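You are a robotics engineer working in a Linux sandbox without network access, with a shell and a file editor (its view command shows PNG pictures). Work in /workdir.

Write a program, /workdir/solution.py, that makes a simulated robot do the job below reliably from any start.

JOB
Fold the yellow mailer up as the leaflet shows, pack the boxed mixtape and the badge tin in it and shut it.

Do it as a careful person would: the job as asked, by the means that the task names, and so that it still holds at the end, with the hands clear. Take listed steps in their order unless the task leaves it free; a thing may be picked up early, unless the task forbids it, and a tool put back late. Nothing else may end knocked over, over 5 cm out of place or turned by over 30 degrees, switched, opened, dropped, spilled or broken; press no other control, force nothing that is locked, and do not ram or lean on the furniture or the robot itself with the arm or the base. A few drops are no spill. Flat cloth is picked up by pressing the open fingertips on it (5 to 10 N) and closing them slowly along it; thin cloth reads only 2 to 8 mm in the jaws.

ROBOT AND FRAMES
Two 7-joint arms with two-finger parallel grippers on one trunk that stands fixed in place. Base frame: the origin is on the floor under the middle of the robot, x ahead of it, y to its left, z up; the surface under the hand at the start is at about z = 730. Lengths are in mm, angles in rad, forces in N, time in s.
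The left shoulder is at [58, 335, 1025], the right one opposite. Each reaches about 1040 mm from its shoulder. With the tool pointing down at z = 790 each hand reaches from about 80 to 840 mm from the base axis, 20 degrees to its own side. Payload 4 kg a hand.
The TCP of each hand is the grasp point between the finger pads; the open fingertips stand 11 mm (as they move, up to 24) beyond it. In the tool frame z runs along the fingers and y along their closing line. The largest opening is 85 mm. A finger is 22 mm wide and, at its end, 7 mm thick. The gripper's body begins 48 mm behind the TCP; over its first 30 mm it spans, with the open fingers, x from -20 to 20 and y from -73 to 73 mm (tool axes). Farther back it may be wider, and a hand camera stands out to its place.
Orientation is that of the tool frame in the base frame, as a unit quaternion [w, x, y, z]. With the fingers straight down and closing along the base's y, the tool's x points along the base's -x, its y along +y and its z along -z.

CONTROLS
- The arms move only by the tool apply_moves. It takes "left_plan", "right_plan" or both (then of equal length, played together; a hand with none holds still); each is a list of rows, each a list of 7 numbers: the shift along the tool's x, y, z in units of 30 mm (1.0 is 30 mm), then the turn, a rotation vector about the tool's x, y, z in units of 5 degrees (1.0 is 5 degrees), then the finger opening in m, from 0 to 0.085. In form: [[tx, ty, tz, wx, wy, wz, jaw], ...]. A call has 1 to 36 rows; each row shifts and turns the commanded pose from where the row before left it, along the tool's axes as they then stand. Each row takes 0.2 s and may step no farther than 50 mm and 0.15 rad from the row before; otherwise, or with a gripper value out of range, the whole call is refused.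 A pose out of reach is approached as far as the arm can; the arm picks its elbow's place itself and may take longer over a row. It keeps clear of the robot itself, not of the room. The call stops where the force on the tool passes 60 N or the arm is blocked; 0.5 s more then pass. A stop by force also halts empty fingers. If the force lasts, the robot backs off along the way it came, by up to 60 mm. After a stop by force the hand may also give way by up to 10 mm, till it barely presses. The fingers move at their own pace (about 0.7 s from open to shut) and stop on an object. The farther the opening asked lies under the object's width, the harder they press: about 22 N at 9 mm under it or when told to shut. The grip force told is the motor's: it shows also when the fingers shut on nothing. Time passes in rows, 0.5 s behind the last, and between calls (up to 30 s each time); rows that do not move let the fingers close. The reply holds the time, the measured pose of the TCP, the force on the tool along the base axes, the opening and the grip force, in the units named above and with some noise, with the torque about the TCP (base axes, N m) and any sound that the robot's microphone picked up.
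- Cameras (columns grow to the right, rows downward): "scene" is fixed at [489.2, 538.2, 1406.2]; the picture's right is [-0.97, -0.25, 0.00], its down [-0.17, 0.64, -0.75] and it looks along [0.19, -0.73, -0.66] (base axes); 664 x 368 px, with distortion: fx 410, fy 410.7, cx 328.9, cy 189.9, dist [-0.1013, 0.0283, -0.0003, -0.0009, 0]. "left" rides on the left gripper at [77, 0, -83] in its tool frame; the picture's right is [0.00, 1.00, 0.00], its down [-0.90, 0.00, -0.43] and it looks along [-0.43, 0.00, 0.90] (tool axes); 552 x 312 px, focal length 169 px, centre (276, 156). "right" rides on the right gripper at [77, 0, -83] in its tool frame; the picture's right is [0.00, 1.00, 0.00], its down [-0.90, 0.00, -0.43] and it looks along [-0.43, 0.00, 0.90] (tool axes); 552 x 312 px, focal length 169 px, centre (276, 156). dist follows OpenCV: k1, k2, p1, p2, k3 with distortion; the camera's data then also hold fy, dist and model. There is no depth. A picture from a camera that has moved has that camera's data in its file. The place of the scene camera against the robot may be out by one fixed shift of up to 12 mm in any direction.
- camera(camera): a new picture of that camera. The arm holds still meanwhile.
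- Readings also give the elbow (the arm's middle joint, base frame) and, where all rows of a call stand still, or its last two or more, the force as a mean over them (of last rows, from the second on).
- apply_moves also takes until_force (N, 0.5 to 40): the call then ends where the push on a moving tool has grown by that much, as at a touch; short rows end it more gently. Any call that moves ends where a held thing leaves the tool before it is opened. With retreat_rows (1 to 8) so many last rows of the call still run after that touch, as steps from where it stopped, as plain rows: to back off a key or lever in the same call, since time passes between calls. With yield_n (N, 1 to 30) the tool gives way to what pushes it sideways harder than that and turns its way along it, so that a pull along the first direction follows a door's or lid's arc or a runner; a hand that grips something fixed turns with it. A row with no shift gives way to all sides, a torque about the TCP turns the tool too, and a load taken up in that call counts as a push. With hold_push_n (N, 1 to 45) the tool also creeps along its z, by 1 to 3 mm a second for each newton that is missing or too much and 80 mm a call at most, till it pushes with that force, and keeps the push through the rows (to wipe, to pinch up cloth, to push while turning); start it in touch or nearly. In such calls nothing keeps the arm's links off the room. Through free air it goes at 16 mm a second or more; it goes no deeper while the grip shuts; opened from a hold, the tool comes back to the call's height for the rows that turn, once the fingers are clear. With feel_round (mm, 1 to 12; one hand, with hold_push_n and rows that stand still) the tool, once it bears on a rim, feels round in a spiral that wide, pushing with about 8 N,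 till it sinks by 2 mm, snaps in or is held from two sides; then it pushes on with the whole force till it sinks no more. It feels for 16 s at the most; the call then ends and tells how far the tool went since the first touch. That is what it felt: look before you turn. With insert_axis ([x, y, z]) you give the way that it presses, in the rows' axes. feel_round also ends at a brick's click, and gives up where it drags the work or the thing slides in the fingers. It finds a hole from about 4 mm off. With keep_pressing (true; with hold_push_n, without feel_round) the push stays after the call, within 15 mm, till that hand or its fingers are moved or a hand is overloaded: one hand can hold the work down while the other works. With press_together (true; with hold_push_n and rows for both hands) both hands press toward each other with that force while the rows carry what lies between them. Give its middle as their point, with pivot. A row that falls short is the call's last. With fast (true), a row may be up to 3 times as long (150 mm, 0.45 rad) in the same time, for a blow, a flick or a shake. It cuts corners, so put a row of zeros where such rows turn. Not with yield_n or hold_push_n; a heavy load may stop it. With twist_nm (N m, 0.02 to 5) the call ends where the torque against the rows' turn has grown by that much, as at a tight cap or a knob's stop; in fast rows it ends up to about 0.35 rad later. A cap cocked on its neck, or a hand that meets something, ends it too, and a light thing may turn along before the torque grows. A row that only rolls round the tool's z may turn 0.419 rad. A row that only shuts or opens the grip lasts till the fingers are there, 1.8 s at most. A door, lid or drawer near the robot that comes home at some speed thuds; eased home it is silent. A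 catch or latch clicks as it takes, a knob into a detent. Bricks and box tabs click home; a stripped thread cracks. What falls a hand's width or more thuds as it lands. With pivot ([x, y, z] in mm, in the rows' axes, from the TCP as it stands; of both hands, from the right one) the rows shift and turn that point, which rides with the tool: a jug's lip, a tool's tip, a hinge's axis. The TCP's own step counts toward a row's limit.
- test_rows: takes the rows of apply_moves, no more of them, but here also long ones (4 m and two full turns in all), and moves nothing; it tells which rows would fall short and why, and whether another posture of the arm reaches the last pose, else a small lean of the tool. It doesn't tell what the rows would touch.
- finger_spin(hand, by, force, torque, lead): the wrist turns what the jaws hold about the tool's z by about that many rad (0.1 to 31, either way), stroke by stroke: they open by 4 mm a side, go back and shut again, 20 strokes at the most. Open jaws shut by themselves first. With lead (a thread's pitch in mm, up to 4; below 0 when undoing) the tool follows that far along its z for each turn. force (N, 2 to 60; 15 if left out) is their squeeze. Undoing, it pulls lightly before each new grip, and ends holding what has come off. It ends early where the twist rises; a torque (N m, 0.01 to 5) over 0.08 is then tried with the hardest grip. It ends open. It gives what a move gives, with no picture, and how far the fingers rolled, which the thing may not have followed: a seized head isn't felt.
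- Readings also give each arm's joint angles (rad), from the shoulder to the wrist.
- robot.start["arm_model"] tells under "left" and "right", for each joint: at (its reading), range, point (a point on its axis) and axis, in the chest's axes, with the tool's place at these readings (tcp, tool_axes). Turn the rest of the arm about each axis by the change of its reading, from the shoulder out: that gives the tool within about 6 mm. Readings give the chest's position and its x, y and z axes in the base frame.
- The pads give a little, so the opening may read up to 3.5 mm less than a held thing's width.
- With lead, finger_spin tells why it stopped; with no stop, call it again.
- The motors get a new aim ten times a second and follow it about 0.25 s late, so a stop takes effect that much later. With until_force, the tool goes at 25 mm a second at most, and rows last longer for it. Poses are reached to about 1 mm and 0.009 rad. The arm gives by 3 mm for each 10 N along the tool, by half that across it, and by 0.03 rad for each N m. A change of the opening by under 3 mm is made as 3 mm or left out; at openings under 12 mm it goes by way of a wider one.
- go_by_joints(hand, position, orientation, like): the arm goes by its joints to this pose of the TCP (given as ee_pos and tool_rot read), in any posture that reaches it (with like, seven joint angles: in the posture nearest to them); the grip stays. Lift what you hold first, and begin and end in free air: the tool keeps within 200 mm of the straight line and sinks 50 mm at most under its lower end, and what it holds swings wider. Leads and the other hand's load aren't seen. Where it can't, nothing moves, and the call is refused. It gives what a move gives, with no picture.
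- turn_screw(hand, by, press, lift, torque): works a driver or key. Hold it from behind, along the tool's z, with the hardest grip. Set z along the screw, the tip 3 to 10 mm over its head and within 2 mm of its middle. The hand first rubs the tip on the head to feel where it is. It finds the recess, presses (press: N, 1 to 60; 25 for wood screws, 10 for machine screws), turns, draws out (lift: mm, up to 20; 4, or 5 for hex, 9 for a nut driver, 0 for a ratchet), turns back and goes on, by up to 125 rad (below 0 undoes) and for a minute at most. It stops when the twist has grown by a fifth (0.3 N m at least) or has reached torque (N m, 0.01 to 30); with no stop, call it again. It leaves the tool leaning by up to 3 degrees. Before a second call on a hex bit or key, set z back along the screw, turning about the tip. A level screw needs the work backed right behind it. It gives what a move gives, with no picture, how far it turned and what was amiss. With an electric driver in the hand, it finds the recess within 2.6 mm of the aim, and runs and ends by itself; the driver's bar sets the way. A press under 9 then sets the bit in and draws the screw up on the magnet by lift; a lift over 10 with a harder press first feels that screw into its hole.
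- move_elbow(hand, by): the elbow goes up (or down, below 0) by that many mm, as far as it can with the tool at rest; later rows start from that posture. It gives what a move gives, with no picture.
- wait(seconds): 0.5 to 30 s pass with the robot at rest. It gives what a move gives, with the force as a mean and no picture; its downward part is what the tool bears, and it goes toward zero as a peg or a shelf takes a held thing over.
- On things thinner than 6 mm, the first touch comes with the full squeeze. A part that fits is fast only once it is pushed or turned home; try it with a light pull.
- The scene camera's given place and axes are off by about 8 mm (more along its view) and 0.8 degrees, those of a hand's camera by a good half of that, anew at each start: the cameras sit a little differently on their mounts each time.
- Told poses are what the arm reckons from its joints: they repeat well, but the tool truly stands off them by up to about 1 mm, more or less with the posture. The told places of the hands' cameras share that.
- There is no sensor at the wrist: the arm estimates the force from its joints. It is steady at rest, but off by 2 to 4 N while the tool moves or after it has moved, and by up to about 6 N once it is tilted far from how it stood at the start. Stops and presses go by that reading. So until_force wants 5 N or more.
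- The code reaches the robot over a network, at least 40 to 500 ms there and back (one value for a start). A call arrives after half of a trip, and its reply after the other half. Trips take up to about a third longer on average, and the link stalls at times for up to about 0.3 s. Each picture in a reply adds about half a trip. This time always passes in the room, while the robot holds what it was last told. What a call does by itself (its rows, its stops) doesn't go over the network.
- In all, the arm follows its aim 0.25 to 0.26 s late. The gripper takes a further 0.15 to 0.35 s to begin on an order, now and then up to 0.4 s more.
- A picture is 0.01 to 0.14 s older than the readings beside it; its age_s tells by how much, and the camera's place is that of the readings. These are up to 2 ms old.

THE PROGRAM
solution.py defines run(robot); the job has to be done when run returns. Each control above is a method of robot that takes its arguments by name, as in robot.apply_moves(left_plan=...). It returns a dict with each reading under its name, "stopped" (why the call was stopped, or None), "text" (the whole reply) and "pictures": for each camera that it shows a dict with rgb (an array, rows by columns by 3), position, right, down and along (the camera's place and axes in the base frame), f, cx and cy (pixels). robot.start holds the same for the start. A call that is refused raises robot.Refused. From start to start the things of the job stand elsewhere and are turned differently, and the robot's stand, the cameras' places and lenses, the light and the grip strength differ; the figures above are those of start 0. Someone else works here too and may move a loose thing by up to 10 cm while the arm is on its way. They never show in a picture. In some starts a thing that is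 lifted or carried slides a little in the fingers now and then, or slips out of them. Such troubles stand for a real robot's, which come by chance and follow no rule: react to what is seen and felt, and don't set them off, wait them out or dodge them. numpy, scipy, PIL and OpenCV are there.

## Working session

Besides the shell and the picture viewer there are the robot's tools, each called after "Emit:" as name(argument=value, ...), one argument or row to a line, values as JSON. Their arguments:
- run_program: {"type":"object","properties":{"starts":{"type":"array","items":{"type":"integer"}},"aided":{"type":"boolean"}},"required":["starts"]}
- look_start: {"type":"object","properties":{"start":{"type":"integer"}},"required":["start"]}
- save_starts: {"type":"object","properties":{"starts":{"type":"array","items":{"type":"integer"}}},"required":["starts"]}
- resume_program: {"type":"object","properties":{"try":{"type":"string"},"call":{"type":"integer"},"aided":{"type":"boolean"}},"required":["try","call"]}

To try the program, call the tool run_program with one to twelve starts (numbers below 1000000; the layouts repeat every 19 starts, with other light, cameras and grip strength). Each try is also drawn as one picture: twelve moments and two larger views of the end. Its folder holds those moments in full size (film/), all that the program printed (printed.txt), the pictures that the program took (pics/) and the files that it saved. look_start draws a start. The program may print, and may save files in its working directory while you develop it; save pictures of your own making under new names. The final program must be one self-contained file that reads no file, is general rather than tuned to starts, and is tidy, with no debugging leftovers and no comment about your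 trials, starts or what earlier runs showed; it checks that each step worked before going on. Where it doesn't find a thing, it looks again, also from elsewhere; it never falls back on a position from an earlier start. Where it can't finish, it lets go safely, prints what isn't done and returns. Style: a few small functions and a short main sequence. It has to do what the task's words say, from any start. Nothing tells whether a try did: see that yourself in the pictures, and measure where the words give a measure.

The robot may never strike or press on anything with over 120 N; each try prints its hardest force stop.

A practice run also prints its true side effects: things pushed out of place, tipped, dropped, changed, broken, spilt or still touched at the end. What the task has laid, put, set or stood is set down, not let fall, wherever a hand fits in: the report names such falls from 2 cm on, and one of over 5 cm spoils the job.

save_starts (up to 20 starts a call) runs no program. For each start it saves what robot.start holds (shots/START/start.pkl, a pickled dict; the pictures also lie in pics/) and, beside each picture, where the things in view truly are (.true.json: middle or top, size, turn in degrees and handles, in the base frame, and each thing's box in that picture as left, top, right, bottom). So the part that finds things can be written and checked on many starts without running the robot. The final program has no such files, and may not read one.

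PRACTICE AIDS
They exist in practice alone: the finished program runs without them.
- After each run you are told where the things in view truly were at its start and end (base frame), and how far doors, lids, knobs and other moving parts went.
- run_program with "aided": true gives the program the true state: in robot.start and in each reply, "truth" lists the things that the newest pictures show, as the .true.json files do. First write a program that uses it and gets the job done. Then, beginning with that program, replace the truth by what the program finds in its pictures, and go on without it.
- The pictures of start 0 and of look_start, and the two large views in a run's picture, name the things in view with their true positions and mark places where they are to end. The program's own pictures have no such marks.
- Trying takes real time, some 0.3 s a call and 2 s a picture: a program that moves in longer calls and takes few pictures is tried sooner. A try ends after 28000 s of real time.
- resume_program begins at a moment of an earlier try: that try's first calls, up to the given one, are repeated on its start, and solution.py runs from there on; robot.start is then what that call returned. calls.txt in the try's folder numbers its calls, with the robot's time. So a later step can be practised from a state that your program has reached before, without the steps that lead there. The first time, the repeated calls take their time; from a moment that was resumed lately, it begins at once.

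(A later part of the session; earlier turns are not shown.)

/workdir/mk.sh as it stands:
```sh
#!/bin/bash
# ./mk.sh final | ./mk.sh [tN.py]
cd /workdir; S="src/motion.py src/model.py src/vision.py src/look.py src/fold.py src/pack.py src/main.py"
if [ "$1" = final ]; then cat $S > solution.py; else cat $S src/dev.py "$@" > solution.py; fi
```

```bash
cd /workdir && cat src/pack.py src/main.py src/dev.py
```

```text
# ---------------------------------------------------------------- the things to pack

def within_reach(side, goal):
    wrist = goal[0] - 309 * goal[1][:, 2]
    return np.linalg.norm(wrist - (58, 335 * side, 1025)) < 705


def approach(arms, thing, hover, heights):
    """Come down toward a thing, looking at it from each height. False if it is no longer as and where it was."""
    side = thing.side
    for height in heights:
        arms.travel({side: [hover(height)]})
        seen = measure_thing([arms.view(side)], type(thing))
        if not seen or seen.standing != thing.standing or np.linalg.norm(seen.origin - thing.origin) > 12:
            return False
        thing.move_to(*seen.pose[:2], thing.yaw + (seen.yaw - thing.yaw + 90) % 180 - 90)
    return True


def close_on(arms, side, grip, width, lift):
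    """Go to the grip with open fingers, shut them and lift. False if they meet something or hold nothing."""
    if arms.move({side: [grip(85)]}, step=5, until_force=8):
        arms.move({side: [grip(85)] + [grip(0)] * 5})
        arms.loaded.add(side)
        if abs(arms.width(side) - width) < 5 and carry(arms, side, [arms.shifted(side, lift * UP)]):
            return True
    let_go(arms, side)
    return False


def carry(arms, side, path, step=30.0):
    """Move with a thing in the hand. False if it has slipped out."""
    width = arms.width(side)
    if not arms.move({side: path}, step=step, carrying=True) or arms.width(side) < width - 8:
        arms.loaded.discard(side)
    return side in arms.loaded


def let_go(arms, side):
    arms.move({side: [arms.shifted(side, 0, 85)] * 2})
    arms.loaded.discard(side)


def lay_down(arms, tape, spot):
    """Take the upright mixtape by its faces, lean it far over at this spot and let it sink flat with one finger."""
    def leaning(place, tilt, jaw, lift=0.0, back=0.0):
        x, z = polar(8.5, tilt) + polar(44 + back, 90 + tilt)
        return *place.tip((x - 8.5, 0, z + lift), aim(ahead=tilt, spin=90), 17)[:2], jaw
    tilt = next((t for t in range(0, 40, 3) if within_reach(1, leaning(tape, t, 0))), 39)
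    arms.travel({1: [leaning(tape, tilt, 85, back=130)]})
    if (approach(arms, tape, lambda back: leaning(tape, tilt, 85, back=back), (90, 42))
            and close_on(arms, 1, lambda jaw: leaning(tape, tilt, jaw), 17, 18)):
        foot = Place(*spot.pose + (42, 0, 0))
        if carry(arms, 1, [leaning(foot, 20, 0, 18), leaning(foot, 58, 0, 10)]):
            arms.move({1: [leaning(foot, 58, 0)]}, step=5, carrying=True, until_force=6)
            arms.move({1: [leaning(foot, 58, 36)] * 3 + [leaning(foot, 58, 36, -2, 45)]}, step=10)
            arms.loaded.discard(1)
            arms.travel({1: [leaning(foot, 58, 85, 40, 60), spot.tip((0, 0, 120), inward(1, 0), 85)]})
            tape.move_to(*spot.pose)
        else:
            let_go(arms, 1)


def draw_near(arms, thing):
    """Reach behind a lying thing that is too far away to grip, and draw it toward the shoulder."""
    side = thing.side
    away = thing.origin[:2] - (58, 335 * side)
    line = Place(*thing.origin[:2], np.degrees(np.arctan2(away[1], away[0])))
    behind = line.local(np.vstack(thing.faces()))[:, 0].max()

    def hook(x, z, tilt=10):
        return line.tip((x, 0, z), aim(ahead=tilt, spin=20 * side), 24, LOWER)
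    far = next((t for t in range(10, 50, 5) if within_reach(side, hook(behind + 26, 4, t))), 50)
    arms.travel({side: [hook(behind - 40, 110, far), hook(behind + 26, 32, far)]})
    if arms.move({side: [hook(behind + 26, 4, far)]}, step=5, until_force=8):
        end = behind + 650 - np.linalg.norm(away)
        arms.move({side: [hook(end, 4)]}, step=18)
        arms.travel({side: [hook(end + 15, 6), hook(end + 15, 100)]})


def flat_grip(thing, place, jaw, height=0.0):
    """The goal that holds a lying thing across its width, by the upper part of its edges."""
    return *place.tip((0, 0, thing.size[2] - 10 + height), inward(thing.side, 0), thing.size[0])[:2], jaw


def take_flat(arms, thing):
    """Lift a lying thing, or only draw it nearer if it is out of reach. Tells whether the hand holds it."""
    if not within_reach(thing.side, flat_grip(thing, thing, 0, 30)):
        draw_near(arms, thing)
        return False
    if thing.yaw > 60:
        thing.move_to(*thing.pose - (0, 0, 180))
    return (approach(arms, thing, lambda height: flat_grip(thing, thing, 85, height), (90, 24))
            and close_on(arms, thing.side, lambda jaw: flat_grip(thing, thing, jaw), thing.size[0], 15))


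def set_aside(arms, thing, spot):
    """See to it that a thing lies flat and out of the way of the folding. Gives it as it then lies."""
    side = thing.side
    for _ in range(7):
        if thing.standing:
            lay_down(arms, thing, spot)
        elif side * thing.origin[1] - thing.size[1] / 2 > blend(thing.origin[0], 620, 660, 240, 185):
            return thing
        elif take_flat(arms, thing):
            if carry(arms, side, [flat_grip(thing, spot, 0, 15), flat_grip(thing, spot, 0, 2)]):
                thing.move_to(*spot.pose)
            let_go(arms, side)
        thing = find(arms, type(thing), thing)
    raise Trouble(f'could not set the {thing.name} aside')


def put_in(arms, box, thing, y):
    """Lower what the hand holds into the mailer, leaning it clear of the lid, and let go just over the floor."""
    side, width = thing.side, thing.size[0]

    def holding(rise, jaw=0.0, out=0.0):
        x, z = polar(rise, 99)
        return *box.tip((4 + x, y + side * out, 22 + z), aim(ahead=9, spin=90 * side), width)[:2], jaw
    if carry(arms, side, [holding(5, 0, 260), holding(55, 0, 190), holding(55), holding(35)]):
        arms.move({side: [holding(-4)]}, step=5, carrying=True, until_force=8)
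    arms.move({side: [arms.shifted(side, 0, width + 6)] * 4})
    arms.loaded.discard(side)
    arms.rise(side, 130)


def packed(arms, box, kind):
    """The thing as it lies in the mailer, or None if it is not there."""
    inspect(arms, box, [kind.side])
    arms.travel({kind.side: [box.tip((-20, kind.side * 120, 215), inward(kind.side, 25))]})
    thing = measure_thing([arms.view(kind.side)], kind, CARD)
    return thing if thing and not thing.standing and np.all(np.abs(box.local(thing.origin)[:2]) < (35, 80)) else None


def pack(arms, box, thing, y, spot):
    """One hand holds the tray while the other sets the thing in it, this far to the left of its middle."""
    side, kind = thing.side, type(thing)
    hold_wall(arms, box, -side)
    inspect(arms, box, [side])
    for _ in range(7):
        thing = find(arms, kind, thing)
        if thing.standing:
            lay_down(arms, thing, spot)
        elif take_flat(arms, thing):
            put_in(arms, box, thing, y)
            if packed(arms, box, kind):
                leave_wall(arms, box, -side)
                inspect(arms, box, HAND)
                return
    raise Trouble(f'could not pack the {kind.name}')


# ---------------------------------------------------------------- the job

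def stand_clear(arms):
    """Set down what a hand still holds, open both hands and take them up and away."""
    for side in HAND:
        try:
            if side in arms.loaded:
                arms.move({side: [arms.shifted(side, -100 * UP)]}, step=5, until_force=8)
            arms.move({side: [arms.shifted(side, 0, min(arms.width(side) + 10, 85))] * 2})
            arms.rise(side, 230)
            arms.travel({side: [Place(520, 280 * side).tip((0, 0, 260), inward(side, 20), 85)]})
        except Trouble as trouble:
            print(f'The {HAND[side]} hand could not withdraw: {trouble}')


def run(robot):
    arms = Arms(robot)
    left_to_do = ['fold the mailer', 'pack the mixtape', 'pack the badge tin', 'shut the mailer']
    try:
        box, edge, views = survey(arms)
        spots = {kind: Place(edge.origin[0] + 185, 380 * kind.side) for kind in (Mixtape, Tin)}
        things = [set_aside(arms, measure_thing(views, kind) or find(arms, kind), spot) for kind, spot in spots.items()]
        fold_tray(arms, box, edge)
        attempt(slide_tray, arms, box, Place(*edge.pose + (70, 0, 0)))
        left_to_do.pop(0)
        for thing, y in zip(things, (28, -57)):
            pack(arms, box, thing, y, spots[type(thing)])
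            left_to_do.pop(0)
        shut(arms, box)
    except Trouble as trouble:
        print(f'Stopped: {trouble}. Not done: {", ".join(left_to_do)}.')
    stand_clear(arms)


import pickle,sys
np.set_printoptions(precision=1, suppress=True, linewidth=200)
KNOWN={'stopped','text','time','chest position','chest axes','truth','pictures','arm_model','taken'}|{h+'_'+k for h in('left','right') for k in ('ee_pos','tool_rot','force','ft_torque','grip_width','grip_force','joint angles','elbow')}
_call=Arms.call; NC=[0]; SEEN={}; AR=[None]; LOG=open('log.txt','w')
def log(*x): print(*x,file=LOG,flush=True)
def who():
    f=sys._getframe(2); out=[]
    while f and len(out)<2:
        if f.f_code.co_name not in('move','travel','call','_dcall','view','press','rise','attempt','carry') and f.f_code.co_name[0]!='<': out.append(f.f_code.co_name)
        f=f.f_back
    return '<'.join(out)
def _dcall(self,control,**o):
    AR[0]=self; r=_call(self,control,**o); NC[0]+=1; w=who()
    odd=[(k,v) for k,v in r.items() if k not in KNOWN and not any(x in k for x in ('joints allow','mean force','so far','still pressing','stopped in'))]
    if control=='camera':
        T={x['name']:x for x in r.get('truth') or []}; SEEN.update(T); SEEN['now']=T; c=o['camera']; s=1 if c=='left' else -1
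        pickle.dump(dict(r['pictures'][c],truth=r.get('truth'),side=s,tag=w,width=self.width(s),pose=self.pose(s),mount=self.mounts[s].copy()),open('snap_%03d_%s_%s.pkl'%(NC[0],c[0],w.replace('<','-')),'wb'))
    else: log(NC[0],'%.0fs'%r['time'],w,*[f"{HAND[s][0]} z{self.tips(s)[2]-730:.0f} w{self.width(s):.1f} F{np.round(r[HAND[s]+'_force']).astype(int)}" for s in HAND],r.get('stopped') or '',str(odd)[:200] if odd else '')
    return r
Arms.call=_dcall
def short(k): return k[14:].replace('left ','L').replace('right ','R').replace(' wall','').replace('front ear','Fe').replace('back ear','Be').replace('lid wing','wing')
def tplace(a=None):
    T=SEEN['now'] if a is None else {x['name']:x for x in a.state['truth']}; m=T['yellow mailer']; c=np.array(m['centre']); yaw=m['yaw']+90
    if yaw>90: yaw-=180
    piv={'right outer wall':(0,-103.2),'left outer wall':(0,103.2),'front wall':(-52.5,0),'back wall':(52.5,0)}
    A=[(0,0)];B=[c[:2]]
    for k,v in piv.items():
        if 'yellow mailer '+k in T: A.append(v); B.append(T['yellow mailer '+k]['pivot'][:2])
    A=np.array(A,float);B=np.array(B,float); a0=A-A.mean(0); b0=B-B.mean(0)
    w=3000.; r=np.radians(yaw)
    th=np.arctan2((a0[:,0]*b0[:,1]-a0[:,1]*b0[:,0]).sum()+w*np.sin(r),(a0*b0).sum()+w*np.cos(r))
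    o=B.mean(0)-turn(UP,np.degrees(th))[:2,:2]@A.mean(0)
    return Place(o[0],o[1],np.degrees(th))
_mm,_mt=measure_mailer,measure_thing; LAST={}
def measure_mailer(views,box,made):
    r=_mm(views,box,made); T=SEEN.get('now',{}); ch={short(k):round(v['now']) for k,v in sorted(T.items()) if 'now' in v and abs(v['now']-LAST.get(k,0))>2.5}
    LAST.update({k:v['now'] for k,v in T.items() if short(k) in ch})
    log(NC[0],'  BOX',who(),r and r.pose,r and 'moved %s m%.3f'%(r.pose-box.pose,match(views,'yellow',r.faces())),r and 'yellow mailer' in T and 'err %s'%(r.pose-tplace().pose),r and {k:r.folds[k] for k in made if r.folds[k]!=made[k]} or '',ch or '')
    return r
def measure_thing(views,kind,on=0.0):
    r=_mt(views,kind,on); t=next((v for k,v in SEEN.get('now',{}).items() if kind.name in k),None)
    log(NC[0],'  THING',who(),kind.name,r and (r.pose,r.standing,'%.2f'%match(views,kind.colour,r.faces())),t and ('true',t['centre'],(t['yaw']+180)%180-90,t.get('tilt')))
    return r
```

```bash
cd /workdir && ./mk.sh && python -c "import solution"
```

```text
(no output)
```

Emit:
run_program(
  starts=[4,14,18,7],
  aided=true,
)

```text
start 4: the program ran to its end; ended at 151 s after 76 calls; force stops 0; side effects: none; picture: runs/043_start4/film.png
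truly, at the start (base frame, mm): yellow mailer middle [619.0, -1.0, 731.0], turned -93.0 degrees; boxed mixtape middle [876.0, 204.0, 764.0], turned -106.0 degrees; yellow mailer inside top [623.0, -2.0, 733.0], turned -93.0 degrees; badge tin middle [735.0, -231.0, 740.0], turned -75.0 degrees; yellow mailer left front ear middle [549.0, 125.0, 731.0], turned to -0.0 degrees (shut 90.0, open 0.0); yellow mailer right front ear middle [538.0, -120.0, 731.0], turned to -0.0 degrees (shut 90.0, open 0.0); yellow mailer left inner wall middle [627.0, 182.0, 731.0], turned to 0.0 degrees (shut 90.0, open 0.0); yellow mailer left wall top middle [626.0, 154.0, 731.0], turned to 0.0 degrees (shut 90.0, open 0.0); yellow mailer right inner wall middle [610.0, -184.0, 731.0], turned to 0.0 degrees (shut 90.0, open 0.0); yellow mailer left outer wall middle [624.0, 127.0, 731.0], turned to 0.0 degrees (shut 90.0, open 0.0); yellow mailer right wall top middle [612.0, -157.0, 731.0], turned to 0.0 degrees (shut 90.0, open 0.0); yellow mailer right outer wall middle [613.0, -129.0, 731.0], turned to 0.0 degrees (shut 90.0, open 0.0); yellow mailer front wall middle [542.0, 2.0, 731.0], turned to 0.0 degrees (shut 90.0, open 0.0); yellow mailer left back ear middle [700.0, 118.0, 731.0], turned to 0.0 degrees (shut 90.0, open 0.0); yellow mailer right back ear middle [689.0, -127.0, 731.0], turned to 0.0 degrees (shut 90.0, open 0.0); yellow mailer back wall middle [696.0, -5.0, 731.0], turned to -0.0 degrees (shut 90.0, open 0.0)
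truly, at the end (base frame, mm): yellow mailer middle [514.0, -5.0, 731.0], turned -89.0 degrees; boxed mixtape middle [676.0, 382.0, 738.0], turned -88.0 degrees; yellow mailer inside top [518.0, -5.0, 733.0], turned -89.0 degrees; badge tin middle [735.0, -231.0, 740.0], turned -75.0 degrees; yellow mailer right lid wing middle [586.0, -114.0, 831.0], turned to 0.0 degrees (shut 90.0, open 0.0); yellow mailer left lid wing middle [581.0, 105.0, 831.0], turned to 7.2 degrees (shut 90.0, open 0.0); yellow mailer right inner wall middle [516.0, -189.0, 732.0], turned to 0.0 degrees (shut 90.0, open 0.0); yellow mailer left inner wall middle [511.0, 178.0, 732.0], turned to 0.0 degrees (shut 90.0, open 0.0); yellow mailer right wall top middle [516.0, -161.0, 732.0], turned to -0.0 degrees (shut 90.0, open 0.0); yellow mailer left wall top middle [512.0, 151.0, 732.0], turned to 0.0 degrees (shut 90.0, open 0.0); yellow mailer right back ear middle [550.0, -103.0, 758.0], turned to 94.4 degrees (shut 90.0, open 0.0); yellow mailer left back ear middle [577.0, 116.0, 753.0], turned to -22.0 degrees (shut 90.0, open 0.0); yellow mailer right front ear middle [482.0, -105.0, 757.0], turned to 92.5 degrees (shut 90.0, open 0.0); yellow mailer tuck flap middle [597.0, -4.0, 900.0], turned to -1.2 degrees (shut 90.0, open 0.0); yellow mailer right outer wall middle [515.0, -133.0, 732.0], turned to 0.1 degrees (shut 90.0, open 0.0); yellow mailer left front ear middle [444.0, 112.0, 753.0], turned to -36.2 degrees (shut 90.0, open 0.0)
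truly, parts that move: yellow mailer left front ear turns from 90 (shut) to 0 (open) degrees: -0 at the start, -69.9 to -0 on the way, -36.2 at the end; yellow mailer right front ear turns from 90 (shut) to 0 (open) degrees: -0 at the start, -69.9 to 162.6 on the way, 92.5 at the end; yellow mailer left inner wall turns from 90 (shut) to 0 (open) degrees: 0 at the start, 0 to 0 on the way, 0 at the end; yellow mailer left wall top turns from 90 (shut) to 0 (open) degrees: 0 at the start, 0 to 0.1 on the way, 0 at the end; yellow mailer right inner wall turns from 90 (shut) to 0 (open) degrees: 0 at the start, 0 to 0 on the way, 0 at the end; yellow mailer left outer wall turns from 90 (shut) to 0 (open) degrees: 0 at the start, 0 to 0.2 on the way, 0 at the end; yellow mailer right wall top turns from 90 (shut) to 0 (open) degrees: 0 at the start, 0 to 0.1 on the way, -0 at the end; yellow mailer right outer wall turns from 90 (shut) to 0 (open) degrees: 0 at the start, 0 to 0.3 on the way, 0.1 at the end
Stopped: could not fold ears. Not done: fold the mailer, pack the mixtape, pack the badge tin, shut the mailer.

start 14: the program ran to its end; ended at 190 s after 76 calls; force stops 0; side effects: none; picture: runs/043_start14/film.png
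truly, at the start (base frame, mm): yellow mailer middle [592.0, -153.0, 731.0], turned -106.0 degrees; boxed mixtape middle [754.0, 142.0, 764.0], turned -115.0 degrees; yellow mailer inside top [596.0, -154.0, 733.0], turned -106.0 degrees; badge tin middle [696.0, -424.0, 740.0], turned -87.0 degrees; yellow mailer right inner wall middle [542.0, -329.0, 731.0], turned to 0.0 degrees (shut 90.0, open 0.0); yellow mailer right wall top middle [550.0, -303.0, 731.0], turned to 0.0 degrees (shut 90.0, open 0.0); yellow mailer right outer wall middle [557.0, -276.0, 731.0], turned to 0.0 degrees (shut 90.0, open 0.0); yellow mailer right front ear middle [486.0, -250.0, 731.0], turned to -0.0 degrees (shut 90.0, open 0.0); yellow mailer right back ear middle [631.0, -292.0, 731.0], turned to 0.0 degrees (shut 90.0, open 0.0); yellow mailer left front ear middle [553.0, -15.0, 731.0], turned to -0.0 degrees (shut 90.0, open 0.0); yellow mailer left inner wall middle [642.0, 23.0, 731.0], turned to 0.0 degrees (shut 90.0, open 0.0); yellow mailer right lid wing middle [710.0, -300.0, 731.0], turned to 0.0 degrees (shut 90.0, open 0.0); yellow mailer left wall top middle [635.0, -3.0, 731.0], turned to 0.0 degrees (shut 90.0, open 0.0); yellow mailer front wall middle [518.0, -132.0, 731.0], turned to 0.0 degrees (shut 90.0, open 0.0); yellow mailer left outer wall middle [627.0, -30.0, 731.0], turned to 0.0 degrees (shut 90.0, open 0.0); yellow mailer back wall middle [666.0, -174.0, 731.0], turned to -0.0 degrees (shut 90.0, open 0.0)
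truly, at the end (base frame, mm): yellow mailer middle [514.0, -2.0, 731.0], turned -90.0 degrees; boxed mixtape middle [671.0, 381.0, 738.0], turned -87.0 degrees; yellow mailer inside top [518.0, -2.0, 733.0], turned -90.0 degrees; badge tin middle [696.0, -424.0, 740.0], turned -87.0 degrees; yellow mailer right lid wing middle [583.0, -112.0, 831.0], turned to 1.1 degrees (shut 90.0, open 0.0); yellow mailer left lid wing middle [582.0, 107.0, 832.0], turned to 7.6 degrees (shut 90.0, open 0.0); yellow mailer right inner wall middle [513.0, -185.0, 732.0], turned to 0.0 degrees (shut 90.0, open 0.0); yellow mailer left inner wall middle [515.0, 181.0, 732.0], turned to -0.0 degrees (shut 90.0, open 0.0); yellow mailer right wall top middle [513.0, -158.0, 732.0], turned to -0.1 degrees (shut 90.0, open 0.0); yellow mailer left wall top middle [515.0, 154.0, 732.0], turned to 0.0 degrees (shut 90.0, open 0.0); yellow mailer left back ear middle [580.0, 118.0, 753.0], turned to -22.6 degrees (shut 90.0, open 0.0); yellow mailer right back ear middle [548.0, -101.0, 758.0], turned to 94.1 degrees (shut 90.0, open 0.0); yellow mailer left front ear middle [447.0, 117.0, 753.0], turned to -34.3 degrees (shut 90.0, open 0.0); yellow mailer tuck flap middle [595.0, -3.0, 901.0], turned to -1.1 degrees (shut 90.0, open 0.0); yellow mailer right front ear middle [481.0, -100.0, 757.0], turned to 95.7 degrees (shut 90.0, open 0.0); yellow mailer right outer wall middle [513.0, -130.0, 732.0], turned to 0.1 degrees (shut 90.0, open 0.0)
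truly, parts that move: yellow mailer right inner wall turns from 90 (shut) to 0 (open) degrees: 0 at the start, 0 to 0 on the way, 0 at the end; yellow mailer right wall top turns from 90 (shut) to 0 (open) degrees: 0 at the start, -0.1 to 0 on the way, -0.1 at the end; yellow mailer right outer wall turns from 90 (shut) to 0 (open) degrees: 0 at the start, 0 to 0.4 on the way, 0.1 at the end; yellow mailer right front ear turns from 90 (shut) to 0 (open) degrees: -0 at the start, -67 to 165.5 on the way, 95.7 at the end; yellow mailer right back ear turns from 90 (shut) to 0 (open) degrees: 0 at the start, -49.5 to 162.2 on the way, 94.1 at the end; yellow mailer left front ear turns from 90 (shut) to 0 (open) degrees: -0 at the start, -67 to -0 on the way, -34.3 at the end; yellow mailer left inner wall turns from 90 (shut) to 0 (open) degrees: 0 at the start, 0 to 0 on the way, -0 at the end; yellow mailer right lid wing turns from 90 (shut) to 0 (open) degrees: 0 at the start, 0 to 1.5 on the way, 1.1 at the end
Stopped: could not fold ears. Not done: fold the mailer, pack the mixtape, pack the badge tin, shut the mailer.

start 18: the program ran to its end; ended at 176 s after 76 calls; force stops 0; side effects: none; picture: runs/043_start18/film.png
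truly, at the start (base frame, mm): yellow mailer middle [628.0, 31.0, 731.0], turned -92.0 degrees; boxed mixtape middle [604.0, 289.0, 764.0], turned -55.0 degrees; yellow mailer inside top [632.0, 31.0, 733.0], turned -92.0 degrees; badge tin middle [822.0, -286.0, 740.0], turned -93.0 degrees; yellow mailer left front ear middle [557.0, 157.0, 731.0], turned to -0.0 degrees (shut 90.0, open 0.0); yellow mailer left wall top middle [634.0, 187.0, 731.0], turned to 0.0 degrees (shut 90.0, open 0.0); yellow mailer left inner wall middle [635.0, 214.0, 731.0], turned to 0.0 degrees (shut 90.0, open 0.0); yellow mailer left outer wall middle [633.0, 159.0, 731.0], turned to 0.0 degrees (shut 90.0, open 0.0); yellow mailer front wall middle [551.0, 34.0, 731.0], turned to 0.0 degrees (shut 90.0, open 0.0); yellow mailer left back ear middle [708.0, 151.0, 731.0], turned to 0.0 degrees (shut 90.0, open 0.0); yellow mailer back wall middle [705.0, 28.0, 731.0], turned to -0.0 degrees (shut 90.0, open 0.0); yellow mailer left lid wing middle [786.0, 135.0, 731.0], turned to 0.0 degrees (shut 90.0, open 0.0); yellow mailer right front ear middle [548.0, -88.0, 731.0], turned to -0.0 degrees (shut 90.0, open 0.0)
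truly, at the end (base frame, mm): yellow mailer middle [515.0, -3.0, 731.0], turned -91.0 degrees; boxed mixtape middle [666.0, 386.0, 738.0], turned -88.0 degrees; yellow mailer inside top [519.0, -3.0, 733.0], turned -91.0 degrees; badge tin middle [822.0, -286.0, 740.0], turned -93.0 degrees; yellow mailer right lid wing middle [582.0, -113.0, 831.0], turned to 0.0 degrees (shut 90.0, open 0.0); yellow mailer left lid wing middle [583.0, 105.0, 832.0], turned to 7.5 degrees (shut 90.0, open 0.0); yellow mailer right inner wall middle [512.0, -186.0, 732.0], turned to 0.0 degrees (shut 90.0, open 0.0); yellow mailer left inner wall middle [517.0, 180.0, 732.0], turned to 0.0 degrees (shut 90.0, open 0.0); yellow mailer right wall top middle [512.0, -159.0, 732.0], turned to -0.1 degrees (shut 90.0, open 0.0); yellow mailer left wall top middle [517.0, 153.0, 732.0], turned to 0.0 degrees (shut 90.0, open 0.0); yellow mailer left back ear middle [582.0, 117.0, 753.0], turned to -23.6 degrees (shut 90.0, open 0.0); yellow mailer right back ear middle [548.0, -100.0, 758.0], turned to 97.6 degrees (shut 90.0, open 0.0); yellow mailer right front ear middle [480.0, -103.0, 757.0], turned to 89.0 degrees (shut 90.0, open 0.0); yellow mailer tuck flap middle [595.0, -4.0, 901.0], turned to -1.1 degrees (shut 90.0, open 0.0); yellow mailer left front ear middle [448.0, 117.0, 753.0], turned to -33.8 degrees (shut 90.0, open 0.0); yellow mailer right outer wall middle [513.0, -131.0, 732.0], turned to 0.1 degrees (shut 90.0, open 0.0)
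truly, parts that move: yellow mailer left front ear turns from 90 (shut) to 0 (open) degrees: -0 at the start, -66.7 to -0 on the way, -33.8 at the end; yellow mailer left wall top turns from 90 (shut) to 0 (open) degrees: 0 at the start, 0 to 0 on the way, 0 at the end; yellow mailer left inner wall turns from 90 (shut) to 0 (open) degrees: 0 at the start, 0 to 0 on the way, 0 at the end; yellow mailer left outer wall turns from 90 (shut) to 0 (open) degrees: 0 at the start, 0 to 0.2 on the way, 0 at the end; yellow mailer front wall turns from 90 (shut) to 0 (open) degrees: 0 at the start, -1.1 to 157.2 on the way, 83 at the end; yellow mailer left back ear turns from 90 (shut) to 0 (open) degrees: 0 at the start, -47.9 to 0 on the way, -23.6 at the end; yellow mailer back wall turns from 90 (shut) to 0 (open) degrees: -0 at the start, -0.6 to 152.7 on the way, 80.1 at the end; yellow mailer left lid wing turns from 90 (shut) to 0 (open) degrees: 0 at the start, 0 to 18.2 on the way, 7.5 at the end
Stopped: could not fold ears. Not done: fold the mailer, pack the mixtape, pack the badge tin, shut the mailer.

start 7: the program ran to its end; ended at 171 s after 76 calls; force stops 0; side effects: none; picture: runs/043_start7/film.png
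truly, at the start (base frame, mm): yellow mailer middle [625.0, -74.0, 731.0], turned -111.0 degrees; boxed mixtape middle [701.0, 240.0, 764.0], turned -92.0 degrees; yellow mailer inside top [629.0, -76.0, 733.0], turned -111.0 degrees; badge tin middle [713.0, -391.0, 740.0], turned -114.0 degrees; yellow mailer right inner wall middle [561.0, -246.0, 731.0], turned to 0.0 degrees (shut 90.0, open 0.0); yellow mailer right front ear middle [511.0, -162.0, 731.0], turned to -0.0 degrees (shut 90.0, open 0.0); yellow mailer right wall top middle [571.0, -220.0, 731.0], turned to 0.0 degrees (shut 90.0, open 0.0); yellow mailer right outer wall middle [580.0, -194.0, 731.0], turned to 0.0 degrees (shut 90.0, open 0.0); yellow mailer right back ear middle [653.0, -215.0, 731.0], turned to 0.0 degrees (shut 90.0, open 0.0); yellow mailer front wall middle [553.0, -47.0, 731.0], turned to 0.0 degrees (shut 90.0, open 0.0); yellow mailer right lid wing middle [731.0, -231.0, 731.0], turned to 0.0 degrees (shut 90.0, open 0.0); yellow mailer back wall middle [697.0, -101.0, 731.0], turned to -0.0 degrees (shut 90.0, open 0.0)
truly, at the end (base frame, mm): yellow mailer middle [512.0, -6.0, 731.0], turned -91.0 degrees; boxed mixtape middle [676.0, 383.0, 738.0], turned -89.0 degrees; yellow mailer inside top [516.0, -6.0, 733.0], turned -91.0 degrees; badge tin middle [713.0, -391.0, 740.0], turned -114.0 degrees; yellow mailer right lid wing middle [579.0, -116.0, 831.0], turned to 1.3 degrees (shut 90.0, open 0.0); yellow mailer left lid wing middle [581.0, 103.0, 832.0], turned to 7.6 degrees (shut 90.0, open 0.0); yellow mailer right inner wall middle [509.0, -189.0, 732.0], turned to 0.0 degrees (shut 90.0, open 0.0); yellow mailer left inner wall middle [515.0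, 178.0, 732.0], turned to -0.0 degrees (shut 90.0, open 0.0); yellow mailer right wall top middle [510.0, -161.0, 732.0], turned to -0.1 degrees (shut 90.0, open 0.0); yellow mailer left wall top middle [515.0, 150.0, 732.0], turned to 0.1 degrees (shut 90.0, open 0.0); yellow mailer right back ear middle [545.0, -105.0, 758.0], turned to 93.8 degrees (shut 90.0, open 0.0); yellow mailer tuck flap middle [593.0, -7.0, 901.0], turned to -1.2 degrees (shut 90.0, open 0.0); yellow mailer left back ear middle [579.0, 114.0, 753.0], turned to -22.9 degrees (shut 90.0, open 0.0); yellow mailer right front ear middle [478.0, -103.0, 757.0], turned to 94.2 degrees (shut 90.0, open 0.0); yellow mailer right outer wall middle [510.0, -134.0, 732.0], turned to 0.1 degrees (shut 90.0, open 0.0); yellow mailer left front ear middle [446.0, 114.0, 753.0], turned to -33.8 degrees (shut 90.0, open 0.0)
truly, parts that move: yellow mailer right inner wall turns from 90 (shut) to 0 (open) degrees: 0 at the start, 0 to 0 on the way, 0 at the end; yellow mailer right front ear turns from 90 (shut) to 0 (open) degrees: -0 at the start, -67 to 166 on the way, 94.2 at the end; yellow mailer right wall top turns from 90 (shut) to 0 (open) degrees: 0 at the start, -0.1 to 0 on the way, -0.1 at the end; yellow mailer right outer wall turns from 90 (shut) to 0 (open) degrees: 0 at the start, 0 to 0.4 on the way, 0.1 at the end; yellow mailer right back ear turns from 90 (shut) to 0 (open) degrees: 0 at the start, -50.8 to 162.8 on the way, 93.8 at the end; yellow mailer front wall turns from 90 (shut) to 0 (open) degrees: 0 at the start, -0.9 to 157.3 on the way, 83.5 at the end; yellow mailer right lid wing turns from 90 (shut) to 0 (open) degrees: 0 at the start, 0 to 1.4 on the way, 1.3 at the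 end; yellow mailer back wall turns from 90 (shut) to 0 (open) degrees: -0 at the start, -0.6 to 152.3 on the way, 79.8 at the end
Stopped: could not fold ears. Not done: fold the mailer, pack the mixtape, pack the badge tin, shut the mailer.
```

```bash
cd /workdir; cut -c1-230 runs/043_start4/log.txt; for s in 14 18 7; do echo == $s; grep -E "BOX|THING" runs/043_start$s/log.txt | cut -c1-230; done
```

```text
1 2s survey<run l z310 w85.1 F[-2  0  1] r z308 w85.1 F[0 0 0]  
2 4s survey<run l z309 w85.1 F[-1 -1  0] r z309 w85.1 F[ 0 -1  0]  
3 5s survey<run l z297 w0.0 F[-1 -1  0] r z297 w0.0 F[ 0 -1  0]  
6 9s survey<run l z236 w56.0 F[ 2  1 -1] r z236 w56.3 F[0 1 0]  
8   THING run<_run_code mixtape (array([874.4, 202.6, -18.5]), True, '0.99') ('true', [876.0, 204.0, 764.0], -16.0, 90)
9 13s lay_down<set_aside l z179 w85.1 F[ 1 -1  0] r z236 w56.3 F[0 1 0]  
10 14s approach<lay_down l z145 w85.1 F[0 0 1] r z236 w56.3 F[0 1 1]  
11   THING approach<lay_down mixtape (array([875.3, 203.4, -18.5]), True, '0.99') ('true', [876.0, 204.0, 764.0], -16.0, 90)
12 15s approach<lay_down l z92 w85.1 F[ 0 -1  0] r z236 w56.3 F[-1  1  0]  
13   THING approach<lay_down mixtape (array([874.1, 204.1, -16. ]), True, '0.98') ('true', [876.0, 204.0, 764.0], -16.0, 90)
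14 17s close_on<lay_down l z57 w85.1 F[0 0 1] r z236 w56.3 F[-1  1  0]  
15 20s close_on<lay_down l z45 w16.8 F[ 0 -1 -1] r z236 w56.3 F[-1  1  0]  
16 21s close_on<lay_down l z61 w16.8 F[-1  2 -1] r z236 w56.3 F[-1  1  0]  
17 25s lay_down<set_aside l z42 w16.8 F[ 2  0 -1] r z236 w56.3 F[-1  0  0]  
18 26s lay_down<set_aside l z31 w16.8 F[2 1 0] r z236 w56.3 F[-1  0  0]  
19 29s lay_down<set_aside l z54 w36.0 F[ 2  0 -1] r z236 w56.3 F[-1  0  0]  
20 32s lay_down<set_aside l z122 w84.8 F[-2  1 -1] r z236 w56.3 F[0 0 1]  
21 33s find<set_aside l z198 w84.8 F[ 0 -1 -2] r z236 w56.3 F[ 0 -1  1]  
22 34s find<set_aside l z219 w84.8 F[-1  1 -1] r z236 w56.3 F[0 0 1]  
23   THING find<set_aside mixtape (array([677.1, 382.1,   2.6]), False, '0.99') ('true', [676.0, 382.0, 738.0], 2.0, 180)
23   THING run<_run_code badge tin (array([ 735.9, -229.8,    0. ]), False, '0.97') ('true', [735.0, -231.0, 740.0], 15.0, 0)
24 37s slide_blank<fold_back_wall l z10 w0.0 F[-1 -1  0] r z11 w0.0 F[0 0 0]  
26   BOX slide_blank<fold_back_wall [618.5  -0.8  -2.9] moved [-1.5  0.1 -0.4] m0.982 err [-0.1  0.5 -0.3]  
27 39s slide_blank<fold_back_wall l z1 w0.0 F[2 1 3] r z1 w0.0 F[ 2 -2  1]  
28 42s slide_blank<fold_back_wall l z0 w0.0 F[2 0 2] r z0 w0.0 F[ 1 -2  1]  
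29 43s slide_blank<fold_back_wall l z30 w0.0 F[ 0 -1 -2] r z32 w0.0 F[-1  0 -1]  
30 44s inspect<slide_blank l z214 w0.0 F[ 1 -1  0] r z216 w0.0 F[0 1 0]  
32   BOX inspect<slide_blank [514.5   0.7   0.6] moved [-1.7  0.7  0.5] m0.997 err [ 0.3  0.5 -0. ]  
33 48s fold_back_wall<fold_tray l z12 w0.0 F[1 2 1] r z18 w0.0 F[ 0 -1 -1]  
34 50s fold_back_wall<fold_tray l z12 w0.0 F[2 0 0] r z-8 w0.0 F[ 0 -1  2]  
35 50s fold_back_wall<fold_tray l z11 w0.0 F[1 0 0] r z-8 w0.0 F[0 0 2]  
36 52s fold_back_wall<fold_tray l z12 w0.0 F[1 1 0] r z27 w0.0 F[-1  0 -1]  
37 54s fold_back_wall<fold_tray l z12 w0.0 F[ 1  1 -1] r z18 w0.0 F[ 0 -2 -1] stopped in row 4 (right hand): the force on the tool changed by as much as was asked; the commanded pose now lies on the row's line, as far along as the
38 55s fold_back_wall<fold_tray l z11 w0.0 F[ 1  1 -3] r z13 w0.0 F[-7 -6 28]  
39 59s fold_back_wall<fold_tray l z53 w0.0 F[16  0 25] r z13 w0.0 F[-6 -5 25]  
40 63s fold_back_wall<fold_tray l z49 w0.0 F[14  0 20] r z13 w0.0 F[-7 -5 28]  
41 66s fold_back_wall<fold_tray l z200 w0.0 F[ 1 -2  0] r z13 w0.0 F[-7 -5 29]  
42 68s inspect<fold_back_wall l z216 w0.0 F[2 0 0] r z13 w0.0 F[-6 -5 29]  
43   BOX inspect<fold_back_wall [511.9  -1.4  -1.8] moved [-2.6 -2.1 -2.4] m0.972 err [2.1 0.8 0.4]  {'back': 86, 'LBe': -22, 'Lwing': 8}
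44 72s fold_front_wall<fold_tray l z130 w0.0 F[1 0 0] r z13 w0.0 F[-6 -5 29]  
45 74s fold_front_wall<fold_tray l z130 w0.0 F[1 0 1] r z17 w0.0 F[ 1  0 -1]  
46 75s fold_front_wall<fold_tray l z16 w0.0 F[2 0 0] r z-28 w0.0 F[ 0 -1  1]  
47 77s fold_front_wall<fold_tray l z7 w0.0 F[0 1 2] r z-28 w0.0 F[ 0 -1  1] stopped in row 4 (left hand): the force on the tool changed by as much as was asked; the commanded pose now lies on the row's line, as far along as the to
48 78s fold_front_wall<fold_tray l z7 w0.0 F[-6  7 32] r z-28 w0.0 F[ 0 -1  1]  
49 82s fold_front_wall<fold_tray l z7 w0.0 F[-1  2 30] r z21 w0.0 F[-16  -5  23]  
50 86s fold_front_wall<fold_tray l z7 w0.0 F[-1  2 31] r z14 w0.0 F[-4 -1 11]  
51 90s fold_front_wall<fold_tray l z7 w0.0 F[-1  3 31] r z90 w0.0 F[ 0 -2 -1]  
52 93s inspect<fold_front_wall l z7 w0.0 F[-1  3 31] r z216 w0.0 F[1 1 0]  
53   BOX inspect<fold_front_wall [516.4  -6.3   1.7] moved [ 4.6 -4.9  3.6] m0.977 err [0.6 0.3 0.1]  {'back': 82, 'front': 90, 'LFe': -36, 'RBe': -24}
54 99s fold_ears<fold_tray l z7 w0.0 F[-1  3 32] r z10 w0.0 F[ 3 -1  1]  
55 100s fold_ears<fold_tray l z7 w0.0 F[-1  3 32] r z20 w0.0 F[0 1 0]  
56 104s fold_ears<fold_tray l z7 w0.0 F[-1  3 32] r z10 w0.0 F[-2 -1 -1]  
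57 106s fold_ears<fold_tray l z7 w0.0 F[-1  3 32] r z21 w0.0 F[-1 -1  0]  
58 109s inspect<fold_ears l z7 w0.0 F[-1  3 32] r z215 w0.0 F[ 1  0 -1]  
59   BOX inspect<fold_ears [515.2  -5.6   0.9] moved [-1.2  0.6 -0.8] m0.933 err [ 0.6 -0.1  0.1] {('front ear', -1): np.int64(-12)} {'front': 85, 'RBe': 89, 'RFe': 85}
60 115s fold_ears<fold_tray l z7 w0.0 F[-1  3 32] r z10 w0.0 F[ 2 -2  0]  
61 116s fold_ears<fold_tray l z7 w0.0 F[-1  3 32] r z20 w0.0 F[1 0 0]  
62 120s fold_ears<fold_tray l z7 w0.0 F[-1  2 31] r z10 w0.0 F[ 0 -2  0]  
63 122s fold_ears<fold_tray l z7 w0.0 F[-1  3 32] r z20 w0.0 F[-1  1  0]  
64 126s inspect<fold_ears l z7 w0.0 F[-1  2 31] r z215 w0.0 F[0 0 1]  
65   BOX inspect<fold_ears [516.7  -5.8   0.7] moved [ 1.5 -0.2 -0.3] m0.929 err [ 2.1 -0.2 -0.1] {('front ear', -1): np.int64(-12)} {'back': 79, 'RBe': 92, 'RFe': 90}
66 131s fold_ears<fold_tray l z7 w0.0 F[-1  2 31] r z10 w0.0 F[ 2 -2  0]  
67 133s fold_ears<fold_tray l z7 w0.0 F[-1  2 31] r z20 w0.0 F[-1  1  0]  
68 137s fold_ears<fold_tray l z7 w0.0 F[ 0  2 31] r z10 w0.0 F[-1 -1  0]  
69 138s fold_ears<fold_tray l z7 w0.0 F[-1  3 32] r z20 w0.0 F[0 0 0]  
70 141s inspect<fold_ears l z7 w0.0 F[-1  2 32] r z216 w0.0 F[-1  1 -2]  
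71   BOX inspect<fold_ears [517.   -5.9   0.7] moved [ 0.3 -0.1  0.1] m0.931 err [ 2.4 -0.1 -0.1] {('front ear', -1): np.int64(-12)} {'RBe': 94}
72 143s stand_clear<run l z4 w11.5 F[ 1  4 27] r z215 w0.0 F[ 0  1 -1]  
73 144s stand_clear<run l z196 w9.9 F[ 1  0 -1] r z215 w0.0 F[ 0 -1  2]  
74 148s stand_clear<run l z259 w84.8 F[ 1 -2 -1] r z215 w0.0 F[0 0 1]  
75 150s stand_clear<run l z259 w84.8 F[ 0 -1  0] r z215 w9.9 F[0 0 1]  
76 151s stand_clear<run l z259 w84.8 F[0 0 0] r z260 w85.1 F[-1  0  0]  
== 14
8   THING run<_run_code mixtape (array([752.6, 142.9, -23.7]), True, '0.99') ('true', [754.0, 142.0, 764.0], -25.0, 90)
11   THING approach<lay_down mixtape (array([754.4, 142.8, -23.6]), True, '0.99') ('true', [754.0, 142.0, 764.0], -25.0, 90)
13   THING approach<lay_down mixtape (array([754. , 142.7, -24.5]), True, '1.00') ('true', [754.0, 142.0, 764.0], -25.0, 90)
23   THING find<set_aside mixtape (array([670.4, 381.8,   2.9]), False, '0.99') ('true', [671.0, 381.0, 738.0], 3.0, 180)
23   THING run<_run_code badge tin (array([ 696.4, -422.8,    0. ]), False, '0.90') ('true', [696.0, -424.0, 740.0], 3.0, 0)
26   BOX slide_blank<fold_back_wall [ 592.8 -152.5  -15.8] moved [ 0.9 -1.  -0. ] m0.992 err [ 0.7  0.4 -0.1]  
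32   BOX inspect<slide_blank [512.2   2.1   0.3] moved [-1.2  2.1  0.3] m0.998 err [-0.2  1.1  0.1]  
43   BOX inspect<fold_back_wall [508.6   1.1  -2.8] moved [-3.6 -1.  -3.1] m0.962 err [-0.2  0.9  0. ]  {'back': 87, 'LBe': -23, 'Lwing': 9}
53   BOX inspect<fold_front_wall [513.5  -1.4  -0.2] moved [ 4.9 -2.4  2.5] m0.988 err [-0.1  1.   0.1]  {'back': 84, 'front': 90, 'LFe': -34, 'RBe': -24}
59   BOX inspect<fold_ears [513.   -1.8   0. ] moved [-0.4 -0.5  0.3] m0.948 err [-0.7  0.5  0.6] {('front ear', -1): np.int64(-12)} {'front': 85, 'RBe': 87, 'RFe': 89}
65   BOX inspect<fold_ears [513.2  -2.3   0. ] moved [ 0.2 -0.4 -0. ] m0.915 err [-0.6  0.   0.6] {('front ear', -1): np.int64(-12)} {'back': 80, 'RBe': 92, 'RFe': 94}
71   BOX inspect<fold_ears [513.7  -1.9  -0. ] moved [ 0.5  0.4 -0.1] m0.911 err [-0.7  0.4  0.3] {('front ear', -1): np.int64(-12)} 
== 18
8   THING run<_run_code mixtape (array([604.7, 286.7,  32.7]), True, '1.00') ('true', [604.0, 289.0, 764.0], 35.0, 90)
11   THING approach<lay_down mixtape (array([604.4, 290. ,  34.8]), True, '0.99') ('true', [604.0, 289.0, 764.0], 35.0, 90)
13   THING approach<lay_down mixtape (array([607. , 285.9,  34.8]), True, '0.99') ('true', [604.0, 289.0, 764.0], 35.0, 90)
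23   THING find<set_aside mixtape (array([667. , 385.5,   1.7]), False, '0.99') ('true', [666.0, 386.0, 738.0], 2.0, 180)
23   THING run<_run_code badge tin (array([ 820.4, -284.9,    0. ]), False, '0.96') ('true', [822.0, -286.0, 740.0], -3.0, 0)
26   BOX slide_blank<fold_back_wall [627.8  30.3  -2.3] moved [-0.6 -0.8 -0.2] m0.986 err [-0.2 -1.  -0.1]  
32   BOX inspect<slide_blank [512.9   1.1   0.3] moved [-2.1  1.1  0.3] m0.998 err [-0.5  0.1  0.1]  
43   BOX inspect<fold_back_wall [510.4   0.7  -3.1] moved [-2.5 -0.4 -3.4] m0.963 err [ 0.8  1.1 -0.2]  {'back': 87, 'LBe': -24, 'Lwing': 9}
53   BOX inspect<fold_front_wall [514.7  -4.7  -0.8] moved [ 4.3 -5.3  2.4] m0.995 err [ 0.1 -1.7  0.1]  {'back': 84, 'front': 90, 'LFe': -34, 'RBe': -26}
59   BOX inspect<fold_ears [520.8  -4.6  -1.1] moved [ 6.1  0.1 -0.4] m0.980 err [ 6.1 -1.3 -0.4] {('front ear', -1): np.int64(-12)} {'front': 84, 'RBe': 87, 'RFe': 88}
65   BOX inspect<fold_ears [519.7  -5.1  -0.8] moved [-1.1 -0.5  0.3] m0.963 err [ 5.  -1.8 -0.1] {('front ear', -1): np.int64(-12)} {'back': 80, 'RBe': 95}
71   BOX inspect<fold_ears [519.4  -5.   -1. ] moved [-0.3  0.1 -0.2] m0.958 err [ 4.6 -1.7  0. ] {('front ear', -1): np.int64(-12)} {'RBe': 98}
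== 7
8   THING run<_run_code mixtape (array([700. , 239.1,  -3.2]), True, '0.99') ('true', [701.0, 240.0, 764.0], -2.0, 90)
11   THING approach<lay_down mixtape (array([700.4, 241.4,  -1.8]), True, '0.99') ('true', [701.0, 240.0, 764.0], -2.0, 90)
13   THING approach<lay_down mixtape (array([700.7, 237.3,  -1.5]), True, '0.99') ('true', [701.0, 240.0, 764.0], -2.0, 90)
23   THING find<set_aside mixtape (array([675. , 382.7,   0.9]), False, '0.99') ('true', [676.0, 383.0, 738.0], 1.0, 180)
23   THING run<_run_code badge tin (array([ 711.6, -388.3,    0. ]), False, '0.96') ('true', [713.0, -391.0, 740.0], -24.0, 0)
26   BOX slide_blank<fold_back_wall [625.  -72.9 -20.5] moved [ 0.8  0.3 -0.1] m0.988 err [ 0.   1.1 -0.1]  
32   BOX inspect<slide_blank [511.5   0.6   0.2] moved [-2.2  0.6  0.2] m0.998 err [-0.3  1.2  0.1]  
43   BOX inspect<fold_back_wall [507.8  -1.6  -3.3] moved [-3.7 -2.2 -3.5] m0.969 err [0.6 1.2 0.4]  {'back': 87, 'LBe': -23, 'Lwing': 9}
53   BOX inspect<fold_front_wall [511.4  -5.2  -0.7] moved [ 3.7 -3.6  2.6] m0.995 err [-1.2  0.8  0.2]  {'back': 84, 'front': 89, 'LFe': -34, 'RBe': -25}
59   BOX inspect<fold_ears [511.4  -6.   -0.4] moved [-0.  -0.8  0.3] m0.944 err [-1.2  0.   0.5] {('front ear', -1): np.int64(-12)} {'back': 81, 'front': 84, 'RBe': 86, 'RFe': 89}
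65   BOX inspect<fold_ears [512.3  -5.8  -0.6] moved [ 0.8  0.2 -0.2] m0.938 err [-0.3  0.2  0.3] {('front ear', -1): np.int64(-12)} {'RBe': 91, 'RFe': 92}
71   BOX inspect<fold_ears [518.9  -6.6  -0.5] moved [ 6.6 -0.8  0.1] m0.957 err [ 6.2 -0.6  0.7] {('front ear', -1): np.int64(-12)} {'RBe': 94}
```

```bash
cd /workdir && cat vt.py; ls runs/043_start4/ | head -50
```

```text
import glob,pickle,sys,time
from solution import *
np.set_printoptions(precision=2,suppress=True,linewidth=170)
def load(d,pat): return [pickle.load(open(f,'rb')) for f in sorted(glob.glob(f'{d}/snap_*{pat}*.pkl'))]
def tp(p):
    class A: state={'truth':p['truth']}
    M=tplace(A); return np.array([*M.origin[:2],M.yaw])
def over(p,v,solids,colour='yellow',k=3,pad=25):
    im=cv2.resize(np.array(p['rgb'])[:,:,::-1],None,fx=k,fy=k,interpolation=cv2.INTER_CUBIC); w,n=v.outline(solids); P=w@v.project(np.vstack(solids))
    g=v.edge_offsets(colour,P,n,2) if len(P) else []
    for q,e in zip(P,g): cv2.circle(im,tuple(np.round((q+.5)*k-.5).astype(int)),1,(0,0,255) if np.isnan(e) else (255,0,0),-1)
    if not len(P): return im
    lo=np.maximum(P.min(0)-pad,0).astype(int)*k; hi=(P.max(0)+pad).astype(int)*k
    return im[lo[1]:hi[1],lo[0]:hi[0]]
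def tile(ims,cols,S=480):
    T=[]
    for im in ims:
        s=S/max(im.shape[:2]); im=cv2.resize(im,None,fx=s,fy=s,interpolation=cv2.INTER_AREA); t=np.zeros((S,S,3),np.uint8); t[:im.shape[0],:im.shape[1]]=im[:S,:S]; T.append(t)
    while len(T)%cols: T.append(0*T[0])
    cv2.imwrite('v/a.png',np.vstack([np.hstack(T[i:i+cols]) for i in range(0,len(T),cols)]))
flat=lambda v: Mailer(*v).faces()
def toolframe(p):
    ax=np.array([p['right'],p['down'],p['along']]); a=np.arctan2(0.43,0.90); C=np.array([[0,1,0],[-np.cos(a),0,-np.sin(a)],[-np.sin(a),0,np.cos(a)]])
    R=ax.T@C; return np.array(p['position'])-R@[77,0,-83],R
def calib(d):
    mounts={s:np.zeros(6) for s in HAND}; P=load(d,'survey'); V=[View(p,mounts[p['side']]) for p in P]
    F=[(View(p,mounts[p['side']]),'black',lambda v,S=finger_pads(*toolframe(p),p['width']): S) for p in P+load(d,'over_flat') if p['width']>40]
    if F: fit(F,[],[],list(mounts.values()),reaches=(12,8,5))
    g=search(V[:2],Mailer(610,0),240,np.arange(-60,61,5.)); Y=[(w,'yellow',flat) for w in V]
    v=fit(Y,g,[50,50,20],reaches=(10,7,5)); v=fit(Y+F,v,[50,50,20],list(mounts.values()),reaches=(7,5,3,3,2,2))
    return mounts,P,V,g,v
calls.txt
film
film.png
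log.txt
pics
printed.txt
snap_004_l_survey-run.pkl
snap_005_r_survey-run.pkl
snap_007_l_survey-run.pkl
snap_008_r_survey-run.pkl
snap_011_l_approach-lay_down.pkl
snap_013_l_approach-lay_down.pkl
snap_023_l_find-set_aside.pkl
snap_025_l_slide_blank-fold_back_wall.pkl
snap_026_r_slide_blank-fold_back_wall.pkl
snap_031_l_inspect-slide_blank.pkl
snap_032_r_inspect-slide_blank.pkl
snap_043_l_inspect-fold_back_wall.pkl
snap_053_r_inspect-fold_front_wall.pkl
snap_059_r_inspect-fold_ears.pkl
snap_065_r_inspect-fold_ears.pkl
snap_071_r_inspect-fold_ears.pkl
solution.py
```

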